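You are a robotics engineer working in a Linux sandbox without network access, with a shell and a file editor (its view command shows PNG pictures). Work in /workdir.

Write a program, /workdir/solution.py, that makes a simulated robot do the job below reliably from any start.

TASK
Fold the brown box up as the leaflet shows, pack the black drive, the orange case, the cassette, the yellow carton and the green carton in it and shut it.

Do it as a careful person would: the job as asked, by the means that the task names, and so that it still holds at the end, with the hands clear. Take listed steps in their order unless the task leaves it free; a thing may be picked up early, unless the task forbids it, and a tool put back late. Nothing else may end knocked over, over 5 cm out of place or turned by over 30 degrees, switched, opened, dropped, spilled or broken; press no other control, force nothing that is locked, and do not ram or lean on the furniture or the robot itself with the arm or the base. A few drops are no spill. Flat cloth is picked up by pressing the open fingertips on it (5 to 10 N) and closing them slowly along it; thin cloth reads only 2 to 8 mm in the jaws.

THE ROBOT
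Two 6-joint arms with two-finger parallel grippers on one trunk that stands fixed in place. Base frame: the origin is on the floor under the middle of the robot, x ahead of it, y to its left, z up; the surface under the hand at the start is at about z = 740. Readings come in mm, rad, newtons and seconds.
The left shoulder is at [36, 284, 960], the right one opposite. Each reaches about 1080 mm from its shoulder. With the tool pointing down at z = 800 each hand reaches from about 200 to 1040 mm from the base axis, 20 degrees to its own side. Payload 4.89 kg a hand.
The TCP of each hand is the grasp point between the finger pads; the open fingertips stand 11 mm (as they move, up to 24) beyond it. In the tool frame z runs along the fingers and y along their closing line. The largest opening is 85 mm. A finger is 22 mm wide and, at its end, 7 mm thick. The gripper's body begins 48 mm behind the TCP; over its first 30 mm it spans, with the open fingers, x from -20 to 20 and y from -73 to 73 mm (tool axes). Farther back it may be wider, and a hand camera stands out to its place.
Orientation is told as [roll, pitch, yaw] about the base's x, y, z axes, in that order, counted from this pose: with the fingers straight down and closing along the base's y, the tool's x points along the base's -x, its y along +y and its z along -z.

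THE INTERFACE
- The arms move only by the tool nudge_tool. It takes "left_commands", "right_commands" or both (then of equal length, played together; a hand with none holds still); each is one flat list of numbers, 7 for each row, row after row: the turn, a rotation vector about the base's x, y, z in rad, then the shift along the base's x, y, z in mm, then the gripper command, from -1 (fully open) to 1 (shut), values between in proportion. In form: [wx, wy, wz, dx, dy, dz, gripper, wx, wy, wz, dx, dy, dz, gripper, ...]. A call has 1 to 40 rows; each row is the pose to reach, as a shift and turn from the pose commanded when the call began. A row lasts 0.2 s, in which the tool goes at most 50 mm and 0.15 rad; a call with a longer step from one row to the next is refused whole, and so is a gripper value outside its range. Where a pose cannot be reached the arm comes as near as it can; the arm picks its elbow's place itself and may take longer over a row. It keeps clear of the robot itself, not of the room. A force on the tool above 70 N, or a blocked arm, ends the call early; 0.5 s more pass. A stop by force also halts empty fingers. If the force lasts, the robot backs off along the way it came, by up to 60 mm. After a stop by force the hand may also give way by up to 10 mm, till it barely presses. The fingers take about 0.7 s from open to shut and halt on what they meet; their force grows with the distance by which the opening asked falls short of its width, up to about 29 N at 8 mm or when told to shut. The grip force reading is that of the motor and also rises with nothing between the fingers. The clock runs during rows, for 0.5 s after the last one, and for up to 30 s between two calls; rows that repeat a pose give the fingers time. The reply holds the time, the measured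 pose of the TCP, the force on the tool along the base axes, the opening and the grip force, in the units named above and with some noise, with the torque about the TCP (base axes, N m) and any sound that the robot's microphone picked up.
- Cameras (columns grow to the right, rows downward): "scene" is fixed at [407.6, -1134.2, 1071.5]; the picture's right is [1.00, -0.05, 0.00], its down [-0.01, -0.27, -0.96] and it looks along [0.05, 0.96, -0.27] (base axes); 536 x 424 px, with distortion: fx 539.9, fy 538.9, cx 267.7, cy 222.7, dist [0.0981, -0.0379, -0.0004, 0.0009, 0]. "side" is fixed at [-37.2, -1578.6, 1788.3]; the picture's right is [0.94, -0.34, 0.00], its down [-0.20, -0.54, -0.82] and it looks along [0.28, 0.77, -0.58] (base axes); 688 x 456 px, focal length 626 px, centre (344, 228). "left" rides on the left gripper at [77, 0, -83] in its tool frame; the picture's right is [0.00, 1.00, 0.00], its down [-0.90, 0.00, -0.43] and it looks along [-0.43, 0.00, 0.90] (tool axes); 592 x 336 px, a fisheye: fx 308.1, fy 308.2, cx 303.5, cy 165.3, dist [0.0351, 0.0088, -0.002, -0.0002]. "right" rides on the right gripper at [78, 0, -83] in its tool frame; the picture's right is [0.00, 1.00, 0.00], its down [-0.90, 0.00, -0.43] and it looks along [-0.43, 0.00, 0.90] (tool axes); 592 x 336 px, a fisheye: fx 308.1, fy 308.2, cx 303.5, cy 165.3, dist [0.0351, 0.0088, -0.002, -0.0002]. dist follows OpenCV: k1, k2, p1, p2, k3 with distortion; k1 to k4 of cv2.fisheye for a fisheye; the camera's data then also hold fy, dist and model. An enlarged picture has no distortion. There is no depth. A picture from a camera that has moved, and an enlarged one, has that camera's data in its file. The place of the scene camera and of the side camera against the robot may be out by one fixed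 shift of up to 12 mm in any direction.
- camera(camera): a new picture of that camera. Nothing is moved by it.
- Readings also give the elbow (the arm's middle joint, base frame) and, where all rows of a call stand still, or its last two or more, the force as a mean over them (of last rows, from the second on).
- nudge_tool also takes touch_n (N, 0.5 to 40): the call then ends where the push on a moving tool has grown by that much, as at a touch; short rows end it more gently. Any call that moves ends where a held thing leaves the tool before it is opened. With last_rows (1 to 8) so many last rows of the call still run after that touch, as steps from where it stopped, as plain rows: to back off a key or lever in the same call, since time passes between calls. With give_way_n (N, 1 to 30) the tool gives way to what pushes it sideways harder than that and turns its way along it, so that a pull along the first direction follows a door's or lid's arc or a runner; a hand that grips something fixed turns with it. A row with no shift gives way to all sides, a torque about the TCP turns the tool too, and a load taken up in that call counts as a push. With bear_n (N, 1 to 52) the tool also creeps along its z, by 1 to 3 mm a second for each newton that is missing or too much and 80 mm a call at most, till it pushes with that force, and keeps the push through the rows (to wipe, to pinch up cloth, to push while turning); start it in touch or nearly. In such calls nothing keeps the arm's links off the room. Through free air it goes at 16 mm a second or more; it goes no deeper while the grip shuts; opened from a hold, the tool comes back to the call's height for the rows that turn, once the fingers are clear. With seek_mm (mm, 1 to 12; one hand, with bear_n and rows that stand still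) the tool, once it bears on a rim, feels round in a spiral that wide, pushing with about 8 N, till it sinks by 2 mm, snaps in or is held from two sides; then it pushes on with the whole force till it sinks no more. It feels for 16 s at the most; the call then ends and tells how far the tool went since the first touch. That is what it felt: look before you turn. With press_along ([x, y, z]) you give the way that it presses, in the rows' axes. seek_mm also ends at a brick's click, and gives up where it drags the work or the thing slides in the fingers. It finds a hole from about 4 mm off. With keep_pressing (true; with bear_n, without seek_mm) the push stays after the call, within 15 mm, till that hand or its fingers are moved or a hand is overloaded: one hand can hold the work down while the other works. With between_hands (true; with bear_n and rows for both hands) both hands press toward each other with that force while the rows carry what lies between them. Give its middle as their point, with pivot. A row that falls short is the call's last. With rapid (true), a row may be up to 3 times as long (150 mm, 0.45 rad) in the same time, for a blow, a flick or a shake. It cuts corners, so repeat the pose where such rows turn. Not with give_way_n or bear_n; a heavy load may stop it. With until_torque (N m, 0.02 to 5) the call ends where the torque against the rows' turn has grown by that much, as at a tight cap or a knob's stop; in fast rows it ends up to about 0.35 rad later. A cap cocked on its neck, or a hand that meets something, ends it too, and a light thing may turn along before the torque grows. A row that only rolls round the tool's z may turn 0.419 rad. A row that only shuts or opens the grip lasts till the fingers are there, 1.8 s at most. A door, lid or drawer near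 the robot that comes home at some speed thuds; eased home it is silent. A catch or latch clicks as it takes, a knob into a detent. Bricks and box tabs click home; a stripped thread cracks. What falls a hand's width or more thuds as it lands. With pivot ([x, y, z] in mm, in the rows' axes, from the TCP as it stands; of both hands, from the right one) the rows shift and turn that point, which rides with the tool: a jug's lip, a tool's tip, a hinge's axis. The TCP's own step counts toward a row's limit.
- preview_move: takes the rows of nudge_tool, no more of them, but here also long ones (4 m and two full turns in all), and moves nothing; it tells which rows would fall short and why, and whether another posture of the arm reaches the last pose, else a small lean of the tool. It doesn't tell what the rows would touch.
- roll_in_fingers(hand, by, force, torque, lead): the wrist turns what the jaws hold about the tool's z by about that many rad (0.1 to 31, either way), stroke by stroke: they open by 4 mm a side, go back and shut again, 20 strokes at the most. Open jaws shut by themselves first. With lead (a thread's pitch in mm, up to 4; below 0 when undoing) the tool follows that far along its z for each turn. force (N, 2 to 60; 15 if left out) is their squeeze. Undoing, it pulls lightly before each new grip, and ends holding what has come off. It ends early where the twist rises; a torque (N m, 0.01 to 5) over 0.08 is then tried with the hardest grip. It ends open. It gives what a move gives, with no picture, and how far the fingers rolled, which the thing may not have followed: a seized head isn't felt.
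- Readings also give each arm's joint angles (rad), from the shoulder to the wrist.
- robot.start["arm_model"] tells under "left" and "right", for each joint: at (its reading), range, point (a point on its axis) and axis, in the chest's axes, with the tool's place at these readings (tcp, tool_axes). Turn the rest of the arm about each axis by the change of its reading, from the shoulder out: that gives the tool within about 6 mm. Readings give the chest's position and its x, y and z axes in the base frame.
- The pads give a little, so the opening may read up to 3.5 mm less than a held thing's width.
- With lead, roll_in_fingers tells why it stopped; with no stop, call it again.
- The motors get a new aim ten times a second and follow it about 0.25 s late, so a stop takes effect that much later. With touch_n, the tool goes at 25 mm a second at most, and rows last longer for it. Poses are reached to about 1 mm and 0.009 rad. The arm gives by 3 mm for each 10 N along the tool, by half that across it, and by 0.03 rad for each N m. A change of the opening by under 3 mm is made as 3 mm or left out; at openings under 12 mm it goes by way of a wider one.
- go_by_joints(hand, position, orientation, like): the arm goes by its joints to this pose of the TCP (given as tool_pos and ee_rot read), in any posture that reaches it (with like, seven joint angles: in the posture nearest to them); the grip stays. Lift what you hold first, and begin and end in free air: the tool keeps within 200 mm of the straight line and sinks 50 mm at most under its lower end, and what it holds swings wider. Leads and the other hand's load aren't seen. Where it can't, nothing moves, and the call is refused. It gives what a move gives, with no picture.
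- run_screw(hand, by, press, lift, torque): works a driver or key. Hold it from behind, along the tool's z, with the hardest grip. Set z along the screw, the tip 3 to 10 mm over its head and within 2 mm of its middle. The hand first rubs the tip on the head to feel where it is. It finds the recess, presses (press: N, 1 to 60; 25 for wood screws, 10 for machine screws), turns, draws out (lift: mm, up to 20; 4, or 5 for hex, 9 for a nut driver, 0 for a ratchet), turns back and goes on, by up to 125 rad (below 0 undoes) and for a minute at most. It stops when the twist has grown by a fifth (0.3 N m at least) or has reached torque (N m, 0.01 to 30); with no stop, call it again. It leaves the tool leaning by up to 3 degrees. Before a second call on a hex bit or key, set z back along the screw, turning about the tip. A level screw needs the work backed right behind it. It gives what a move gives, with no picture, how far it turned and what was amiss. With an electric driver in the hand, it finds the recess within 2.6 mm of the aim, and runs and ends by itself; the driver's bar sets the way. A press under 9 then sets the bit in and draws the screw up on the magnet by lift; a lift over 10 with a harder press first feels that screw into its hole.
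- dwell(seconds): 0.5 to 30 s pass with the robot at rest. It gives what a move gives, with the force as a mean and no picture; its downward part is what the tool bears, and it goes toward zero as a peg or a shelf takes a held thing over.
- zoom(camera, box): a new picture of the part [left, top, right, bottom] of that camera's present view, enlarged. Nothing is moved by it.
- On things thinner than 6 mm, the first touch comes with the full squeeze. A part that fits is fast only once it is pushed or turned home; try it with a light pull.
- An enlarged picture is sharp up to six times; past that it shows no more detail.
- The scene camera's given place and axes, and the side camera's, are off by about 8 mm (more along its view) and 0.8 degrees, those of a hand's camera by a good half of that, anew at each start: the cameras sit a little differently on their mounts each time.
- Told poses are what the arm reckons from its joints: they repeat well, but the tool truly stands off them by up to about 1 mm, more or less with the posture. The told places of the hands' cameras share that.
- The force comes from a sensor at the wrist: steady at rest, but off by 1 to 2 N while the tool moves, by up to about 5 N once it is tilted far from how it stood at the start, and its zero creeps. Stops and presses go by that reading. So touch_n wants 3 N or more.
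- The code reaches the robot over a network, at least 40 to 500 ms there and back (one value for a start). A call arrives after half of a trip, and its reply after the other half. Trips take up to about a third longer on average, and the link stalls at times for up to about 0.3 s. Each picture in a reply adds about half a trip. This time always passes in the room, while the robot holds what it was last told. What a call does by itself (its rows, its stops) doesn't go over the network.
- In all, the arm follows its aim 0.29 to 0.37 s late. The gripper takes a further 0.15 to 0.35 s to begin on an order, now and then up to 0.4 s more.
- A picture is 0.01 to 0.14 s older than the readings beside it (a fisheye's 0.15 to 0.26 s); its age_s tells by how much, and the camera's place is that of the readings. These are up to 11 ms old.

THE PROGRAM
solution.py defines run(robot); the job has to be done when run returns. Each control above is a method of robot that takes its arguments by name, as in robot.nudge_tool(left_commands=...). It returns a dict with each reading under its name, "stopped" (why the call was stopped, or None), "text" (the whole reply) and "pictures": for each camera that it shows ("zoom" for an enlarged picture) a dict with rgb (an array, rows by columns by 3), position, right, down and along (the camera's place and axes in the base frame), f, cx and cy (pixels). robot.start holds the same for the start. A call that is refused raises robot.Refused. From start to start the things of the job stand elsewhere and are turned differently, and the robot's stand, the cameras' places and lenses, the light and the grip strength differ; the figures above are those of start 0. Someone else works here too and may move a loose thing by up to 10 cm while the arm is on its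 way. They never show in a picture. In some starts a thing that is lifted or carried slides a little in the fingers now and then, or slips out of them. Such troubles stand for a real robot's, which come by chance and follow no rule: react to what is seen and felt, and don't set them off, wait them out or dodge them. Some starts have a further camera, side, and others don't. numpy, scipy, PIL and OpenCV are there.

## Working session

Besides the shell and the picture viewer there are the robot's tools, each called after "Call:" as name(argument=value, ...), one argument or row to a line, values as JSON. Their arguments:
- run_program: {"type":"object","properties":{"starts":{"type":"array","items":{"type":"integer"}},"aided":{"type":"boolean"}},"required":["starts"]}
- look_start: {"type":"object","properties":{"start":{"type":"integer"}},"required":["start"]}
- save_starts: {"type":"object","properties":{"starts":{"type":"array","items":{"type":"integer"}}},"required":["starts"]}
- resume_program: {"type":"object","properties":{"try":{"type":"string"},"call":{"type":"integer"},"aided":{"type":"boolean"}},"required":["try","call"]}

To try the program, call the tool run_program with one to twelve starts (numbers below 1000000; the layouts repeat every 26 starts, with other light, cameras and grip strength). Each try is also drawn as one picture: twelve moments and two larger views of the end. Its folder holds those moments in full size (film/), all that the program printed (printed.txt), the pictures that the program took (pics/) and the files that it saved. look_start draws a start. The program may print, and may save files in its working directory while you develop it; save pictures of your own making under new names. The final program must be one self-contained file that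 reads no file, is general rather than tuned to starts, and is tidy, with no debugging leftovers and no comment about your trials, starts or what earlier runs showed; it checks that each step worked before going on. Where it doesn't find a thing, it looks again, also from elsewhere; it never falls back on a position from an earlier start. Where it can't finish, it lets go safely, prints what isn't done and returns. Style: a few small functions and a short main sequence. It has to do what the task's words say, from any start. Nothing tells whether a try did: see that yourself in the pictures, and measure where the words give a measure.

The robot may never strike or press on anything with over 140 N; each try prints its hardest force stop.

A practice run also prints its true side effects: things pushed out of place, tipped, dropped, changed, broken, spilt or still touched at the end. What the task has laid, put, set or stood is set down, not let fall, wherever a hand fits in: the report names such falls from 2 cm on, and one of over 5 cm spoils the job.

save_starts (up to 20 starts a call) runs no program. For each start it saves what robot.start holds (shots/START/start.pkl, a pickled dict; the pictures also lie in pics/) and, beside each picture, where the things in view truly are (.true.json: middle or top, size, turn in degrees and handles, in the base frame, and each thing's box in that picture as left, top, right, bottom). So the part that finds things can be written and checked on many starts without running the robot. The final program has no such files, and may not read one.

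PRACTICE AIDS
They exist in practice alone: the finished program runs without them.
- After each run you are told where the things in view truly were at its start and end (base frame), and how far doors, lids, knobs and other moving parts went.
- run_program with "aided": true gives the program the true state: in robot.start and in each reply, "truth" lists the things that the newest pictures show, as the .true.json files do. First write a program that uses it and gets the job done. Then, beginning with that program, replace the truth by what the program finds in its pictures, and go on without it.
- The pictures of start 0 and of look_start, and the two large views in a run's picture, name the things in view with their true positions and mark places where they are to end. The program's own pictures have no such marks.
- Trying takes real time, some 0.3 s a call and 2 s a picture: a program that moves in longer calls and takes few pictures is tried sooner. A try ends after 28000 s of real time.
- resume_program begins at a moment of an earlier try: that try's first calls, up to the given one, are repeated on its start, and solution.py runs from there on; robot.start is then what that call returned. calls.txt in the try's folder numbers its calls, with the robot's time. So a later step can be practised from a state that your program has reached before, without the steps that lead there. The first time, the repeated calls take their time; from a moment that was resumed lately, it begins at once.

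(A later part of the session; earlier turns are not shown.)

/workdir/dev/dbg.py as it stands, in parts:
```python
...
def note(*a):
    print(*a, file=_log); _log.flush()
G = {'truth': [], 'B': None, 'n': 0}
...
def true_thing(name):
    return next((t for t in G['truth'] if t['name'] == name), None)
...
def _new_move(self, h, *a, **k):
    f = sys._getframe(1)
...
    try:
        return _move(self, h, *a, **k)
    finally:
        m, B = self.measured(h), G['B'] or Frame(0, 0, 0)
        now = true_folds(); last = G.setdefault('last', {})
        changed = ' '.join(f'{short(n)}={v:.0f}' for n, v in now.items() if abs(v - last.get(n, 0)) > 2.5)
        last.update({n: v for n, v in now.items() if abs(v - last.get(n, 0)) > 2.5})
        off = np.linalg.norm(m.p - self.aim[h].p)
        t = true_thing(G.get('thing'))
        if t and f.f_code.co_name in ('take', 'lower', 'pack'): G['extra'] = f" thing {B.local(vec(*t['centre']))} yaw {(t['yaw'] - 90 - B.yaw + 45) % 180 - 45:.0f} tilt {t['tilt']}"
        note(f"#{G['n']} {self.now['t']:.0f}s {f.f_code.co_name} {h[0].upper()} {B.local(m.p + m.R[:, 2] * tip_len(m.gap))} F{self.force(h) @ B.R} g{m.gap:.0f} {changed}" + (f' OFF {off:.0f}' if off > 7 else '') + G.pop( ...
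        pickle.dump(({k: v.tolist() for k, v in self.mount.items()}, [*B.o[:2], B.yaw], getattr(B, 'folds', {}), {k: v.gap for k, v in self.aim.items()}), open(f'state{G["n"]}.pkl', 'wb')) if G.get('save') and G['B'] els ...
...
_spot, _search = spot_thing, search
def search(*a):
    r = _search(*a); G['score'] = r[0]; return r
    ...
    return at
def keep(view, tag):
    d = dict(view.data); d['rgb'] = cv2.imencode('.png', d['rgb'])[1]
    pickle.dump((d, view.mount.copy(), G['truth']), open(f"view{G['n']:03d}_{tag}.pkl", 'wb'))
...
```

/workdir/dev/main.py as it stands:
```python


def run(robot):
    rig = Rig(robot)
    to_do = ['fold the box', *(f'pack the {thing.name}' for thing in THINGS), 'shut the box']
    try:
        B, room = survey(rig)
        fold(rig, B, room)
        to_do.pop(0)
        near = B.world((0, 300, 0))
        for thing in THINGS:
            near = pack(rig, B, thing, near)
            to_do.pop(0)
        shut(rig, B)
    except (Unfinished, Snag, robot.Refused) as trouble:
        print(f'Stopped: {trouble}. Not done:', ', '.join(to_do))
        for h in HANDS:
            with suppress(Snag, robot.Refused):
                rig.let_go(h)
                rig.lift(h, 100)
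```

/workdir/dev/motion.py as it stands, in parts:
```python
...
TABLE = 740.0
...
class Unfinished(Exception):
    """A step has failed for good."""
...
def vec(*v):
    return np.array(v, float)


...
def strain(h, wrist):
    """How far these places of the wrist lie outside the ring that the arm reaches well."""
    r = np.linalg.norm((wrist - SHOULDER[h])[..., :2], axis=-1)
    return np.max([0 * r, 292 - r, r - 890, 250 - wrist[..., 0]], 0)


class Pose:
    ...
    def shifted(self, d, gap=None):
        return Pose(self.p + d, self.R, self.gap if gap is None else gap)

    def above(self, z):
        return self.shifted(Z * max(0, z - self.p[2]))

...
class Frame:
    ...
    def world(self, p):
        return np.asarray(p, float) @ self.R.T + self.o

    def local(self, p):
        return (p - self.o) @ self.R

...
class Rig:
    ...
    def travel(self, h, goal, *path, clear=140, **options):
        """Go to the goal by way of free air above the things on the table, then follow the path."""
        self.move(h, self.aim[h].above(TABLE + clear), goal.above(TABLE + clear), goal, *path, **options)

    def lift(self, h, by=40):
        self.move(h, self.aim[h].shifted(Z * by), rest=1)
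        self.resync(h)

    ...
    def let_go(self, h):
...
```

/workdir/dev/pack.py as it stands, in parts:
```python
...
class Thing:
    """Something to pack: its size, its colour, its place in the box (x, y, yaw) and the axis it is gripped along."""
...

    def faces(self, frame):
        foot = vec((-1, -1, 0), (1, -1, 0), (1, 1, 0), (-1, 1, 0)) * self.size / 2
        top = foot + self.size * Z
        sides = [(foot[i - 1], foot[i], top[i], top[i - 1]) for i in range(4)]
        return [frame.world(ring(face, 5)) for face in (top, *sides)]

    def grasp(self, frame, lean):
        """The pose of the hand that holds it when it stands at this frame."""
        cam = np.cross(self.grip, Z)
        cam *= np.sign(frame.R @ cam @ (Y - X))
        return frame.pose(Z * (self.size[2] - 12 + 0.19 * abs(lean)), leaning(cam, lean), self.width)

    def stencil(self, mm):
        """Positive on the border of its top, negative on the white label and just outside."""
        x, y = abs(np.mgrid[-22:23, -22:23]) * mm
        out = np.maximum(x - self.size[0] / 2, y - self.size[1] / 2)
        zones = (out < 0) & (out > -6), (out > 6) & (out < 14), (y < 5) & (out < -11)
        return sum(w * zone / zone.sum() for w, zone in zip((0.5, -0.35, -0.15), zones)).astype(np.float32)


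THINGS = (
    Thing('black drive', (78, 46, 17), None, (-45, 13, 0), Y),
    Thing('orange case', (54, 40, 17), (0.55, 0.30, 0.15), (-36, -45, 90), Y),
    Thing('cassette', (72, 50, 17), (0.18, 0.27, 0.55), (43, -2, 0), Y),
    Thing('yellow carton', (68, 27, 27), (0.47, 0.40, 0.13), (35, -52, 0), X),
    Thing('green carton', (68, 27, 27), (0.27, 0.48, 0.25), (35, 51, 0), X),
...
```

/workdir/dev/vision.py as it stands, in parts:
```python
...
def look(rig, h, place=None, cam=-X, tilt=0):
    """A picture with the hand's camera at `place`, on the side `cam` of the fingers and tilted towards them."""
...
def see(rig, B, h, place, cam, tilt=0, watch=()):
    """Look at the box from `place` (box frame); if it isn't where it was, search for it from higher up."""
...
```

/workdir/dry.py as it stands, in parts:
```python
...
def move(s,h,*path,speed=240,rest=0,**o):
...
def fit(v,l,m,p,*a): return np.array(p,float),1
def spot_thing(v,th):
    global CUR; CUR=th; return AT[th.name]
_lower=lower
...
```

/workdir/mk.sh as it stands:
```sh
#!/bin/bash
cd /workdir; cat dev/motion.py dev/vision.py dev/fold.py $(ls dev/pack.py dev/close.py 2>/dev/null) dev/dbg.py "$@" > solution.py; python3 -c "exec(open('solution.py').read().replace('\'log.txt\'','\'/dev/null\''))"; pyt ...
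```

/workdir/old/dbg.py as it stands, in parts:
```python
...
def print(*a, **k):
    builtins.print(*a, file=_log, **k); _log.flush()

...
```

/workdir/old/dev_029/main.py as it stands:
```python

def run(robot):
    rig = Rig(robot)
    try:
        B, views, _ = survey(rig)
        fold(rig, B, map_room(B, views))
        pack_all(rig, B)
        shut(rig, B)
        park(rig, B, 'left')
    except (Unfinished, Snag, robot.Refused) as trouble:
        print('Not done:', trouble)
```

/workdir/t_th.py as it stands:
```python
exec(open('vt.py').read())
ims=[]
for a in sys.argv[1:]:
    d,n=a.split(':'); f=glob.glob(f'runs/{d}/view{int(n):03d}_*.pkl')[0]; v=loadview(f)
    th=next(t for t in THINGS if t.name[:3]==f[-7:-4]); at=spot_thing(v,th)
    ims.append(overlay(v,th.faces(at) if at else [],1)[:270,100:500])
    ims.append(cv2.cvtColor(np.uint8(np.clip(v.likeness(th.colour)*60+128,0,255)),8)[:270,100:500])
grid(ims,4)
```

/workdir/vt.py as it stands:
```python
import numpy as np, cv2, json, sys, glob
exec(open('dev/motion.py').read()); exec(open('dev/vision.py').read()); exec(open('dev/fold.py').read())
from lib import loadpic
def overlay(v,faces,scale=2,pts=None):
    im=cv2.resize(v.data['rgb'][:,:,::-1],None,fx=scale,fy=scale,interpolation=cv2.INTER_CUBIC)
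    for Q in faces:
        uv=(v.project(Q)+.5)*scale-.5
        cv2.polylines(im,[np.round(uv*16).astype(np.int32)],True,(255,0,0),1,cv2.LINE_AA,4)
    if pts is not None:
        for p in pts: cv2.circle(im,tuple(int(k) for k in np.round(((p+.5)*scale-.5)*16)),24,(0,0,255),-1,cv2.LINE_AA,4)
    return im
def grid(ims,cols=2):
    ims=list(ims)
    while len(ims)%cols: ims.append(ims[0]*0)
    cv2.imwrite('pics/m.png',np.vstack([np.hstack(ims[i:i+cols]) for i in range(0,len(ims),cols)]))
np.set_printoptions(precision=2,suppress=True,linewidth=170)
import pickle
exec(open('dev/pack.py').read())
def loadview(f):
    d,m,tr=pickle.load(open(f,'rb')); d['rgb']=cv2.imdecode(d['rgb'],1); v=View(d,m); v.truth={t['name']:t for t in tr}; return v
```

View /workdir/pics/m.png

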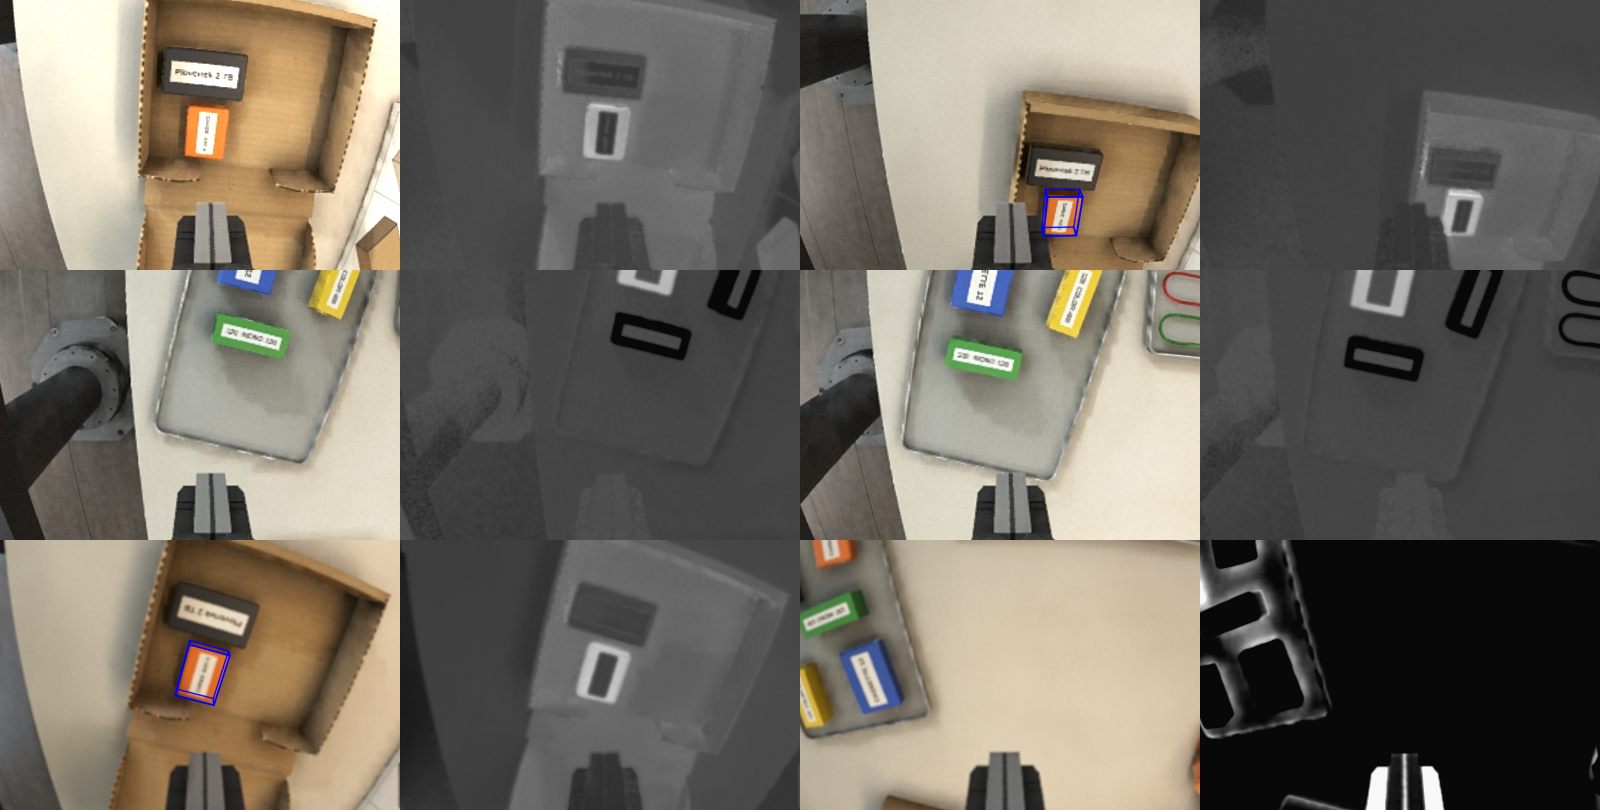

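```bash
cd /workdir; python3 - <<'E'
def sub(f,a,b):
    s=open(f).read(); assert s.count(a)==1,(f,a,s.count(a)); open(f,'w').write(s.replace(a,b))
sub('dev/pack.py',"""    def faces(self, frame):""","""    def crosswise(self):
        return Thing(self.name, self.size, self.colour, self.slot, X + Y - self.grip)

    def faces(self, frame):""")
s=open('dev/pack.py').read()
a=s.index('def spot_thing')
s=s[:a]+'''def spot_thing(view, thing, near):
    """How well the best match for the thing in the picture fits (better if it is at `near`), and its frame."""
    likeness = view.likeness(thing.colour)
    score, place = search(view, cv2.dilate(likeness.clip(-1, 1), None), thing.stencil(2.5),
                          TABLE + 3 + thing.size[2], 2.5, range(0, 180, 6))
    p, share = fit([view], [1.4 * likeness], lambda p: thing.faces(Frame(*p)),
                   [*place, TABLE + 3.5], [4, 4, 5, 0.5], (7, 4, 3))
    below = np.linalg.norm(p[:2] - view.data['position'][:2]) < 280
    return below * min(score, share + 0.1) + 0.15 * (np.linalg.norm(p[:2] - near[:2]) < 25), Frame(*p)


def find(rig, thing, near):
    """Look for the thing round the point `near`, then from above each part of the table till it is plain."""
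    sweep = sorted(range(-260, 301, 140), key=lambda y: abs(y - near[1]))
    seen = []
    for x, y in (near[:2], *((460, y) for y in sweep)):
        seen.append(spot_thing(look(rig, 'left', vec(max(x, 380), y + 100, TABLE + 310), Y, 25), thing, near))
        if seen[-1][0] > 0.62:
            break
    match, at = max(seen, key=lambda s: s[0])
    if match < 0.33:
        raise Unfinished(f'the {thing.name} is not to be seen')
    return at


def holding(rig, thing):
    return abs(rig.now['left_finger_gap'] - thing.width) < 6


def take(rig, thing, at):
    """Look again from close above, then grip the thing and lift it; gives the hand's lean."""
    def wrist(lean):
        pose = thing.grasp(at, lean)
        return pose.p - 242 * pose.R[:, 2]

    lean = min((0, 8, -8, 16, -16, 24, -24), key=lambda a: strain('left', wrist(a)))
    rig.travel('left', thing.grasp(at, lean).shifted(Z * 110, 85), rest=2)
    match, now = spot_thing(look(rig, 'left'), thing, at.o)
    if match > 0.45 and np.linalg.norm(now.o - at.o) < 25:
        pose = thing.grasp(now, lean).shifted(0, min(85, thing.width + 12))
        rig.move('left', pose.above(TABLE + 110), pose.above(TABLE + 80))
        rig.move('left', pose, speed=25, touch_n=5)
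        rig.move('left', rig.aim['left'].shifted(0, thing.width - 12), rest=2)
        rig.lift('left', 25)
    return lean


def lower(rig, thing, frame, lean):
    """Carry the thing to the frame and lower it till it stands; True unless it met something on the way down."""
    pose = thing.grasp(frame, lean).shifted(0, rig.aim['left'].gap)
    rig.travel('left', pose.shifted(Z * 62), clear=100, speed=160, rest=1)
    if holding(rig, thing):
        rig.move('left', pose, speed=25, touch_n=5)
    return rig.aim['left'].p[2] < pose.p[2] + 11


def bring(rig, thing, at, *goals):
    """Set the thing down at the first of the goals that is free; gives where it should be now."""
    with suppress(Snag):
        lean = take(rig, thing, at)
        at = next((goal for goal in goals if holding(rig, thing) and lower(rig, thing, goal, lean)), at)
    rig.let_go('left')
    return at.o


def pack(rig, B, thing, near):
    """Put the thing in its slot, or failing that anywhere in the box; gives where it was found."""
    see(rig, B, 'left', (-30, 30, 300), -X, 12)
    x, y, yaw = thing.slot
    slot, on_top = (Frame(*B.world((x, y, 0))[:2], B.yaw + yaw, TABLE + z) for z in (3, 20))
    at = home = find(rig, thing, near)
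    for go in range(9):
        if go % 3 == 2:
            near = bring(rig, thing.crosswise(), at, home)
        else:
            near = bring(rig, thing, at, slot, on_top if go else home, home)
        at = find(rig, thing, near)
        in_slot = np.linalg.norm((at.o - slot.o)[:2]) < 8 and abs((at.yaw - slot.yaw + 90) % 180 - 90) < 8
        if in_slot or go > 2 and max(abs(B.local(at.o))) < 75:
            return home.o
    raise Unfinished(f'the {thing.name} is not in the box')
'''
open('dev/pack.py','w').write(s)
s=open('dev/dbg.py').read()
a=s.index('def spot_thing'); b=s.index('def keep')
s=s[:a]+'''def spot_thing(view, thing, near):
    q, at = _spot(view, thing, near); t = true_thing(thing.name); G['thing'] = thing.name
    err = f"err {at.o[:2] - t['centre'][:2]} {(at.yaw - t['yaw'] + 180) % 180 - 90:.1f} z{t['centre'][2]:.0f} tilt {t['tilt']}" if t else f'at {at.o[:2]}'
    note(f"  SPOT#{G['n']} {thing.name} q{q:.2f} {G['score']:.2f} {G['share']:.2f} {'NOT FOUND' if q < 0.62 else ''} {err}")
    keep(view, f"{thing.name[:3]}")
    return q, at
'''+s[b:]
s=s.replace("('take', 'lower', 'pack')","('take', 'lower', 'bring', 'drop')")
open('dev/dbg.py','w').write(s)
sub('dry.py',"def spot_thing(v,th):\n    global CUR; CUR=th; return AT[th.name]","def spot_thing(v,th,near):\n    global CUR; CUR=th; return 1,AT[th.name]")
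sub('t_th.py',"at=spot_thing(v,th)","at=spot_thing(v,th,Z*0)[1]")
E
cat > t_q.py <<'E'
"""Quality of true and false matches over all saved thing views (each view is searched for all things)."""
exec(open('vt.py').read())
from multiprocessing import Pool
def one(f):
    v=loadview(f); out=[]
    for th in THINGS:
        if th.name[:3]!=f[-7:-4] and hash((f[-12:-8],th.name[0]))%3: continue
        q,at=spot_thing(v,th,Z*0); t=v.truth.get(th.name)
        e=np.linalg.norm(at.o[:2]-t['centre'][:2]) if t else 999
        out.append((th.name,th.name[:3]==f[-7:-4],q,e,f))
    return out
fs=[f for g in sys.argv[1].split(',') for f in sorted(glob.glob(f'runs/{g}/view*.pkl')) if f[-7:-4] in('bla','ora','cas','yel','gre')]
R=sum(Pool(2).map(one,fs),[])
for th in THINGS:
    ok=np.array([r[2:4] for r in R if r[0]==th.name and r[1] and r[3]<10]); bad=sorted([(round(r[2],2),round(r[3]),r[4][5:-8]) for r in R if r[0]==th.name and r[3]>=10])[::-1]
    print(th.name,len(ok),'q',np.percentile(ok[:,0],[0,5,25,50]),'err',np.percentile(ok[:,1],[50,95,100]),'false',len(bad),bad[:4])
E
./mk.sh dev/main.py; python3 dry.py 4 24 | cut -c1-200; time python3 t_q.py '029_*,031_*'
```

```text
4  [400,-161,10 o11 f30 s0] [427,-107,-9 o53 f16 s1] [451,-103,2 o22 f80 s0] {}
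24  [403,-224,-25 o33 f105 s0] [475,-185,-24 o55 f68 s1] [508,-182,-10 o41 f79 s0] {}
black drive 39 q [0.66 0.7  0.76 0.81] err [1.63 2.78 3.45] false 37 [(np.float64(0.59), 67, '029_start0/view244'), (np.float64(0.58), 157, '031_start29/view246'), (np.float64(0.57), 226, '031_start29/view214'), (np.float64(0.57), 104, '029_start6/view265')]
orange case 42 q [0.5  0.6  0.68 0.75] err [1.17 2.81 3.35] false 49 [(np.float64(0.18), 523, '031_start33/view255'), (np.float64(0.17), 517, '031_start33/view283'), (np.float64(0.16), 518, '031_start33/view299'), (np.float64(0.16), 376, '031_start39/view209')]
cassette 48 q [0.29 0.38 0.79 0.81] err [1.16 2.32 6.7 ] false 34 [(np.float64(0.3), 489, '031_start30/view289'), (np.float64(0.28), 466, '029_start19/view285'), (np.float64(0.24), 326, '031_start39/view199'), (np.float64(0.22), 584, '031_start39/view259')]
yellow carton 43 q [0.56 0.58 0.67 0.75] err [1.32 2.86 2.97] false 34 [(np.float64(0.48), 566, '031_start30/view289'), (np.float64(0.48), 274, '029_start25/view199'), (np.float64(0.47), 277, '031_start39/view199'), (np.float64(0.34), 24, '031_start29/view274')]
green carton 39 q [0.64 0.66 0.78 0.81] err [0.98 1.95 2.25] false 27 [(np.float64(0.6), 11, '029_start19/view283'), (np.float64(0.15), 216, '031_start39/view265'), (np.float64(0.1), 259, '031_start35/view217'), (np.float64(0.1), 255, '029_start6/view241')]
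real	0m34.411s
user	0m59.318s
sys	0m4.774s
```

```bash
cd /workdir && cat mk.sh && wc -l dev/*.py && cat dev/motion.py
```

```text
#!/bin/bash
cd /workdir; cat dev/motion.py dev/vision.py dev/fold.py $(ls dev/pack.py dev/close.py 2>/dev/null) dev/dbg.py "$@" > solution.py; python3 -c "exec(open('solution.py').read().replace('\'log.txt\'','\'/dev/null\''))"; python3 -m pyflakes solution.py 2>/dev/null
   73 dev/close.py
   86 dev/dbg.py
  343 dev/fold.py
   16 dev/m_clear.py
    9 dev/m_flat.py
   19 dev/m_map.py
   10 dev/m_res.py
   20 dev/main.py
    9 dev/main_fold.py
  164 dev/motion.py
  123 dev/pack.py
  236 dev/vision.py
 1108 total
"""Fold a mailer box from its flat blank, pack five things in it and shut it.

Lengths are in mm and angles in degrees. The box's frame has its origin on the table under the middle of the
base, y towards the front wall (the left hand's side) and x away from the robot.
"""
import itertools
import re
from contextlib import suppress

import cv2
import numpy as np
from scipy.spatial.transform import Rotation as Rot

X, Y, Z = np.eye(3)
HANDS = ('left', 'right')
OWN_SIDE = {'left': Y, 'right': -Y}
SHOULDER = {h: 60 * X + 420 * OWN_SIDE[h] for h in HANDS}
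TABLE = 740.0


class Snag(Exception):
    """A move ran into something."""


class Unfinished(Exception):
    """A step has failed for good."""


# ---------------------------------------------------------------- poses and moves

def vec(*v):
    return np.array(v, float)


def unit(v):
    return v / np.linalg.norm(v)


def turn(axis, deg):
    return cv2.Rodrigues(np.radians(deg) * axis)[0]


def axes(along, cam):
    """Tool axes with the fingers pointing `along` and the camera on the side `cam`."""
    z = unit(along)
    x = unit(cam - z * (cam @ z))
    return np.column_stack([x, np.cross(z, x), z])


def leaning(cam, deg):
    """Tool axes with the fingers down and the wrist leaning towards the camera's side."""
    return axes(-Z - cam * np.tan(np.radians(deg)), cam)


def tip_len(gap):
    """How far the fingertips stand beyond the TCP at this opening."""
    return np.sqrt(57.5 ** 2 - (gap / 2 - 5.5) ** 2) - 33.0


def strain(h, wrist):
    """How far these places of the wrist lie outside the ring that the arm reaches well."""
    r = np.linalg.norm((wrist - SHOULDER[h])[..., :2], axis=-1)
    return np.max([0 * r, 292 - r, r - 890, 250 - wrist[..., 0]], 0)


class Pose:
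    def __init__(self, p, R, gap):
        self.p, self.R, self.gap = np.array(p, float), R, gap

    def shifted(self, d, gap=None):
        return Pose(self.p + d, self.R, self.gap if gap is None else gap)

    def above(self, z):
        return self.shifted(Z * max(0, z - self.p[2]))

    def steps_to(self, goal, speed):
        spin = Rot.from_matrix(goal.R @ self.R.T).as_rotvec()
        n = int(max(np.linalg.norm(goal.p - self.p) / (0.2 * speed), np.linalg.norm(spin) / min(0.145, speed * 0.0015))) + 1
        return [Pose(self.p + s * (goal.p - self.p), Rot.from_rotvec(s * spin).as_matrix() @ self.R,
                     self.gap + s * (goal.gap - self.gap)) for s in np.arange(1, n + 1) / n]

    def row_from(self, start):
        return [*Rot.from_matrix(self.R @ start.R.T).as_rotvec(), *(self.p - start.p), np.clip(1 - self.gap / 42.5, -1, 1)]


class Frame:
    def __init__(self, x, y, yaw, z=TABLE):
        self.place(x, y, yaw, z)

    def place(self, x, y, yaw, z=TABLE):
        self.o, self.yaw, self.R = vec(x, y, z), yaw, turn(Z, yaw)

    def world(self, p):
        return np.asarray(p, float) @ self.R.T + self.o

    def local(self, p):
        return (p - self.o) @ self.R

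    def pose(self, p, R, gap=0.0, at=(0, 0, 0)):
        """The pose that puts the point `at` (tool axes, from the middle of the fingertips) at p."""
        return Pose(self.world(p - R @ (vec(*at) + Z * tip_len(gap))), self.R @ R, gap)


class Rig:
    """The robot, with the pose last asked of each hand and the correction to each hand camera's place."""

    def __init__(self, robot):
        self.robot, self.now = robot, robot.dwell(seconds=0.5)
        self.aim = {h: self.measured(h) for h in HANDS}
        self.mount = {h: np.zeros(6) for h in HANDS}

    def measured(self, h):
        R = Rot.from_euler('xyz', self.now[h + '_ee_rot']).as_matrix() @ np.diag([-1.0, 1.0, -1.0])
        return Pose(self.now[h + '_tool_pos'], R, min(85.0, self.now[h + '_finger_gap']))

    def force(self, h):
        return np.array(self.now.get(h + '_mean force', self.now[h + '_contact_force']))

    def resync(self, h):
        self.aim[h] = self.measured(h).shifted(0, self.aim[h].gap)

    def move(self, h, *path, speed=240, rest=0, **options):
        """Follow the path as nearly as the arm can, then stand for `rest` rows; True if it ended at a touch."""
        rows = [self.aim[h]]
        for goal in path:
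            rows += rows[-1].steps_to(goal, speed)
        rows = rows[1:] + rows[-1:] * rest
        for _ in range(12):
            commands = [float(v) for q in rows[:40] for v in q.row_from(self.aim[h])]
            self.now = self.robot.nudge_tool(**{h + '_commands': commands}, **options)
            stop = self.now['stopped']
            cut = re.search(r'(stopped in|arm can:) row (\d+)', f"{stop} {self.now['text']}")
            played = int(cut[2]) if cut else 40
            self.aim[h], rows = rows[:played][-1], rows[played:]
            if cut or 'bear_n' in options:
                self.resync(h)
            if stop and 'held thing' not in stop:
                if 'touch_n' in options:
                    return True
                raise Snag(stop)
            if not rows:
                return False
            rows = self.aim[h].steps_to(rows[0], speed) + rows[1:]
        raise Snag('a place is out of reach')

    def travel(self, h, goal, *path, clear=140, **options):
        """Go to the goal by way of free air above the things on the table, then follow the path."""
        self.move(h, self.aim[h].above(TABLE + clear), goal.above(TABLE + clear), goal, *path, **options)

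    def lift(self, h, by=40):
        self.move(h, self.aim[h].shifted(Z * by), rest=1)
        self.resync(h)

    def bear(self, h, force, way, rest, **options):
        self.move(h, rest=rest + 1, bear_n=force, press_along=way.tolist(), **options)

    def let_go(self, h):
        """Open the fingers a little and lift them; what they hold in the air is first lowered till it stands."""
        gap, height = self.now[h + '_finger_gap'], self.aim[h].p[2] - TABLE
        if gap > self.aim[h].gap + 5 and height > 45:
            self.move(h, self.aim[h].shifted(Z * (22 - height)), speed=25, touch_n=5)
        self.move(h, self.aim[h].shifted(0, min(85, gap + 8)), rest=2)
        self.lift(h, 70)
```

```bash
cd /workdir && cat dev/pack.py dev/main.py dev/dbg.py
```

```text
# ---------------------------------------------------------------- packing

class Thing:
    """Something to pack: its size, its colour, its place in the box (x, y, yaw) and the axis it is gripped along."""

    def __init__(self, name, size, colour, slot, grip):
        self.name, self.size, self.colour, self.slot, self.grip = name, vec(*size), colour, slot, grip
        self.width = self.size @ grip

    def crosswise(self):
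        return Thing(self.name, self.size, self.colour, self.slot, X + Y - self.grip)

    def faces(self, frame):
        foot = vec((-1, -1, 0), (1, -1, 0), (1, 1, 0), (-1, 1, 0)) * self.size / 2
        top = foot + self.size * Z
        sides = [(foot[i - 1], foot[i], top[i], top[i - 1]) for i in range(4)]
        return [frame.world(ring(face, 5)) for face in (top, *sides)]

    def grasp(self, frame, lean):
        """The pose of the hand that holds it when it stands at this frame."""
        cam = np.cross(self.grip, Z)
        cam *= np.sign(frame.R @ cam @ (Y - X))
        return frame.pose(Z * (self.size[2] - 12 + 0.19 * abs(lean)), leaning(cam, lean), self.width)

    def stencil(self, mm):
        """Positive on the border of its top, negative on the white label and just outside."""
        x, y = abs(np.mgrid[-22:23, -22:23]) * mm
        out = np.maximum(x - self.size[0] / 2, y - self.size[1] / 2)
        zones = (out < 0) & (out > -6), (out > 6) & (out < 14), (y < 5) & (out < -11)
        return sum(w * zone / zone.sum() for w, zone in zip((0.5, -0.35, -0.15), zones)).astype(np.float32)


THINGS = (
    Thing('black drive', (78, 46, 17), None, (-45, 13, 0), Y),
    Thing('orange case', (54, 40, 17), (0.55, 0.30, 0.15), (-36, -45, 90), Y),
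    Thing('cassette', (72, 50, 17), (0.18, 0.27, 0.55), (43, -2, 0), Y),
    Thing('yellow carton', (68, 27, 27), (0.47, 0.40, 0.13), (35, -52, 0), X),
    Thing('green carton', (68, 27, 27), (0.27, 0.48, 0.25), (35, 51, 0), X),
)


def spot_thing(view, thing, near):
    """How well the best match for the thing in the picture fits (better if it is at `near`), and its frame."""
    likeness = view.likeness(thing.colour)
    score, place = search(view, cv2.dilate(likeness.clip(-1, 1), None), thing.stencil(2.5),
                          TABLE + 3 + thing.size[2], 2.5, range(0, 180, 6))
    p, share = fit([view], [1.4 * likeness], lambda p: thing.faces(Frame(*p)),
                   [*place, TABLE + 3.5], [4, 4, 5, 0.5], (7, 4, 3))
    below = np.linalg.norm(p[:2] - view.data['position'][:2]) < 280
    return below * min(score, share + 0.1) + 0.15 * (np.linalg.norm(p[:2] - near[:2]) < 25), Frame(*p)


def find(rig, thing, near):
    """Look for the thing round the point `near`, then from above each part of the table till it is plain."""
    sweep = sorted(range(-260, 301, 140), key=lambda y: abs(y - near[1]))
    seen = []
    for x, y in (near[:2], *((460, y) for y in sweep)):
        seen.append(spot_thing(look(rig, 'left', vec(max(x, 380), y + 100, TABLE + 310), Y, 25), thing, near))
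        if seen[-1][0] > 0.62:
            break
    match, at = max(seen, key=lambda s: s[0])
    if match < 0.33:
        raise Unfinished(f'the {thing.name} is not to be seen')
    return at


def holding(rig, thing):
    return abs(rig.now['left_finger_gap'] - thing.width) < 6


def take(rig, thing, at):
    """Look again from close above, then grip the thing and lift it; gives the hand's lean."""
    def wrist(lean):
        pose = thing.grasp(at, lean)
        return pose.p - 242 * pose.R[:, 2]

    lean = min((0, 8, -8, 16, -16, 24, -24), key=lambda a: strain('left', wrist(a)))
    rig.travel('left', thing.grasp(at, lean).shifted(Z * 110, 85), rest=2)
    match, now = spot_thing(look(rig, 'left'), thing, at.o)
    if match > 0.45 and np.linalg.norm(now.o - at.o) < 25:
        pose = thing.grasp(now, lean).shifted(0, min(85, thing.width + 12))
        rig.move('left', pose.above(TABLE + 110), pose.above(TABLE + 80))
        rig.move('left', pose, speed=25, touch_n=5)
        rig.move('left', rig.aim['left'].shifted(0, thing.width - 12), rest=2)
        rig.lift('left', 25)
    return lean


def lower(rig, thing, frame, lean):
    """Carry the thing to the frame and lower it till it stands; True unless it met something on the way down."""
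    pose = thing.grasp(frame, lean).shifted(0, rig.aim['left'].gap)
    rig.travel('left', pose.shifted(Z * 62), clear=100, speed=160, rest=1)
    if holding(rig, thing):
        rig.move('left', pose, speed=25, touch_n=5)
    return rig.aim['left'].p[2] < pose.p[2] + 11


def bring(rig, thing, at, *goals):
    """Set the thing down at the first of the goals that is free; gives where it should be now."""
    with suppress(Snag):
        lean = take(rig, thing, at)
        at = next((goal for goal in goals if holding(rig, thing) and lower(rig, thing, goal, lean)), at)
    rig.let_go('left')
    return at.o


def pack(rig, B, thing, near):
    """Put the thing in its slot, or failing that anywhere in the box; gives where it was found."""
    see(rig, B, 'left', (-30, 30, 300), -X, 12)
    x, y, yaw = thing.slot
    slot, on_top = (Frame(*B.world((x, y, 0))[:2], B.yaw + yaw, TABLE + z) for z in (3, 20))
    at = home = find(rig, thing, near)
    for go in range(9):
        if go % 3 == 2:
            near = bring(rig, thing.crosswise(), at, home)
        else:
            near = bring(rig, thing, at, slot, on_top if go else home, home)
        at = find(rig, thing, near)
        in_slot = np.linalg.norm((at.o - slot.o)[:2]) < 8 and abs((at.yaw - slot.yaw + 90) % 180 - 90) < 8
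        if in_slot or go > 2 and max(abs(B.local(at.o))) < 75:
            return home.o
    raise Unfinished(f'the {thing.name} is not in the box')


def run(robot):
    rig = Rig(robot)
    to_do = ['fold the box', *(f'pack the {thing.name}' for thing in THINGS), 'shut the box']
    try:
        B, room = survey(rig)
        fold(rig, B, room)
        to_do.pop(0)
        near = B.world((0, 300, 0))
        for thing in THINGS:
            near = pack(rig, B, thing, near)
            to_do.pop(0)
        shut(rig, B)
    except (Unfinished, Snag, robot.Refused) as trouble:
        print(f'Stopped: {trouble}. Not done:', ', '.join(to_do))
        for h in HANDS:
            with suppress(Snag, robot.Refused):
                rig.let_go(h)
                rig.lift(h, 100)

# ---- development hooks
import sys, pickle
np.set_printoptions(precision=1, suppress=True, linewidth=200)
_log = open('log.txt', 'w')
def note(*a):
    print(*a, file=_log); _log.flush()
G = {'truth': [], 'B': None, 'n': 0}
NAMES = {'front wall': 'front', 'wall top': 'rim', 'inner wall': 'inner', 'back wall': 'back', 'lid': 'lid', 'lid flap': 'flap'}
for _s, _w in ((1, 'left'), (-1, 'right')):
    NAMES.update({f'{_w} side': ('side', _s), f'{_w} lid wing': ('wing', _s), f'{_w} front ear': ('ear', _s, 1), f'{_w} back ear': ('ear', _s, -1)})
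def short(n):
    return n[:2] if isinstance(n, str) else n[0][0] + ''.join('+' if k > 0 else '-' for k in n[1:])
def true_folds():
    return {NAMES[t['name'][10:]]: t['now'] for t in G['truth'] if 'now' in t}
def true_thing(name):
    return next((t for t in G['truth'] if t['name'] == name), None)
def compare(B, tag=''):
    G['B'] = B; t, f = true_thing('brown box'), true_folds()
    err = vec(*(B.R.T @ (B.o - t['centre']))[:2], B.yaw - (t['yaw'] % 360 - 180)) if t else '?'
    note(f'  SEE#{G["n"]} {tag} at {B.o[:2]} {B.yaw:.1f} err {err}', ' '.join(f"{short(n)}={a:.0f}/{f.get(n, float('nan')):.0f}" for n, a in B.folds.items()))
class Spy:
    def __init__(self, robot):
        self.robot, self.start, self.Refused = robot, robot.start, robot.Refused
    def __getattr__(self, name):
        def call(**kw):
            r = getattr(self.robot, name)(**kw); G['n'] += 1
            G['truth'] = r.get('truth', G['truth'])
            if r.get('stopped'): note('    STOP', r['stopped'][:150])
            for line in r['text'].split('\n'):
                if 'click' in line or 'thud' in line or 'short by' in line: note('    HEARD', line[:150])
            return r
        return call
_init, _move, _track, _fit = Rig.__init__, Rig.move, track_box, fit
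def _new_init(self, robot):
    _init(self, Spy(robot)); G['rig'] = self
def _new_move(self, h, *a, **k):
    f = sys._getframe(1)
    while f.f_code.co_name in ('travel', 'lift', 'bear', 'look', 'let_go'): f = f.f_back
    try:
        return _move(self, h, *a, **k)
    finally:
        m, B = self.measured(h), G['B'] or Frame(0, 0, 0)
        now = true_folds(); last = G.setdefault('last', {})
        changed = ' '.join(f'{short(n)}={v:.0f}' for n, v in now.items() if abs(v - last.get(n, 0)) > 2.5)
        last.update({n: v for n, v in now.items() if abs(v - last.get(n, 0)) > 2.5})
        off = np.linalg.norm(m.p - self.aim[h].p)
        t = true_thing(G.get('thing'))
        if t and f.f_code.co_name in ('take', 'lower', 'bring', 'drop'): G['extra'] = f" thing {B.local(vec(*t['centre']))} yaw {(t['yaw'] - 90 - B.yaw + 45) % 180 - 45:.0f} tilt {t['tilt']}"
        note(f"#{G['n']} {self.now['t']:.0f}s {f.f_code.co_name} {h[0].upper()} {B.local(m.p + m.R[:, 2] * tip_len(m.gap))} F{self.force(h) @ B.R} g{m.gap:.0f} {changed}" + (f' OFF {off:.0f}' if off > 7 else '') + G.pop('extra', ''))
        pickle.dump(({k: v.tolist() for k, v in self.mount.items()}, [*B.o[:2], B.yaw], getattr(B, 'folds', {}), {k: v.gap for k, v in self.aim.items()}), open(f'state{G["n"]}.pkl', 'wb')) if G.get('save') and G['B'] else None
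def fit(*a, **k):
    p, G['share'] = _fit(*a, **k)
    return p, G['share']
def track_box(view, B, watch):
    before = ([*B.o[:2], B.yaw], dict(B.folds), watch, view.mount.tolist())
    ok = _track(view, B, watch)
    G.setdefault('tracks', []).append((G['n'], before, true_thing('brown box'), true_folds(), {k: v.tolist() for k, v in G['rig'].mount.items()}, [*B.o[:2], B.yaw], dict(B.folds)))
    pickle.dump(G['tracks'], open('tracks.pkl', 'wb'))
    keep(view, 'box')
    compare(B, f"{G['share']:.2f} {[short(w) for w in watch]}")
    return ok
Rig.__init__, Rig.move = _new_init, _new_move

_spot, _search = spot_thing, search
def search(*a):
    r = _search(*a); G['score'] = r[0]; return r
def spot_thing(view, thing, near):
    q, at = _spot(view, thing, near); t = true_thing(thing.name); G['thing'] = thing.name
    err = f"err {at.o[:2] - t['centre'][:2]} {(at.yaw - t['yaw'] + 180) % 180 - 90:.1f} z{t['centre'][2]:.0f} tilt {t['tilt']}" if t else f'at {at.o[:2]}'
    note(f"  SPOT#{G['n']} {thing.name} q{q:.2f} {G['score']:.2f} {G['share']:.2f} {'NOT FOUND' if q < 0.62 else ''} {err}")
    keep(view, f"{thing.name[:3]}")
    return q, at
def keep(view, tag):
    d = dict(view.data); d['rgb'] = cv2.imencode('.png', d['rgb'])[1]
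    pickle.dump((d, view.mount.copy(), G['truth']), open(f"view{G['n']:03d}_{tag}.pkl", 'wb'))
_map = map_room
def map_room(B, views):
    note('survey', G['share'], G['rig'].mount); compare(B)
    for i, v in enumerate(views): keep(v, f'survey{i}')
    return _map(B, views)
_best = best_place
def best_place(B, room, fingers, work):
    F = _best(B, room, fingers, work)
    note(f'  PLACE {B.o[:2]} {B.yaw:.0f} -> {F.o[:2]} {F.yaw:.0f} room', room(F.world(np.array(fingers) @ (X, Y))), 'strain', [strain(h, F.world(np.array(work[h]) @ (X, Y))) for h in HANDS])
    return F
```

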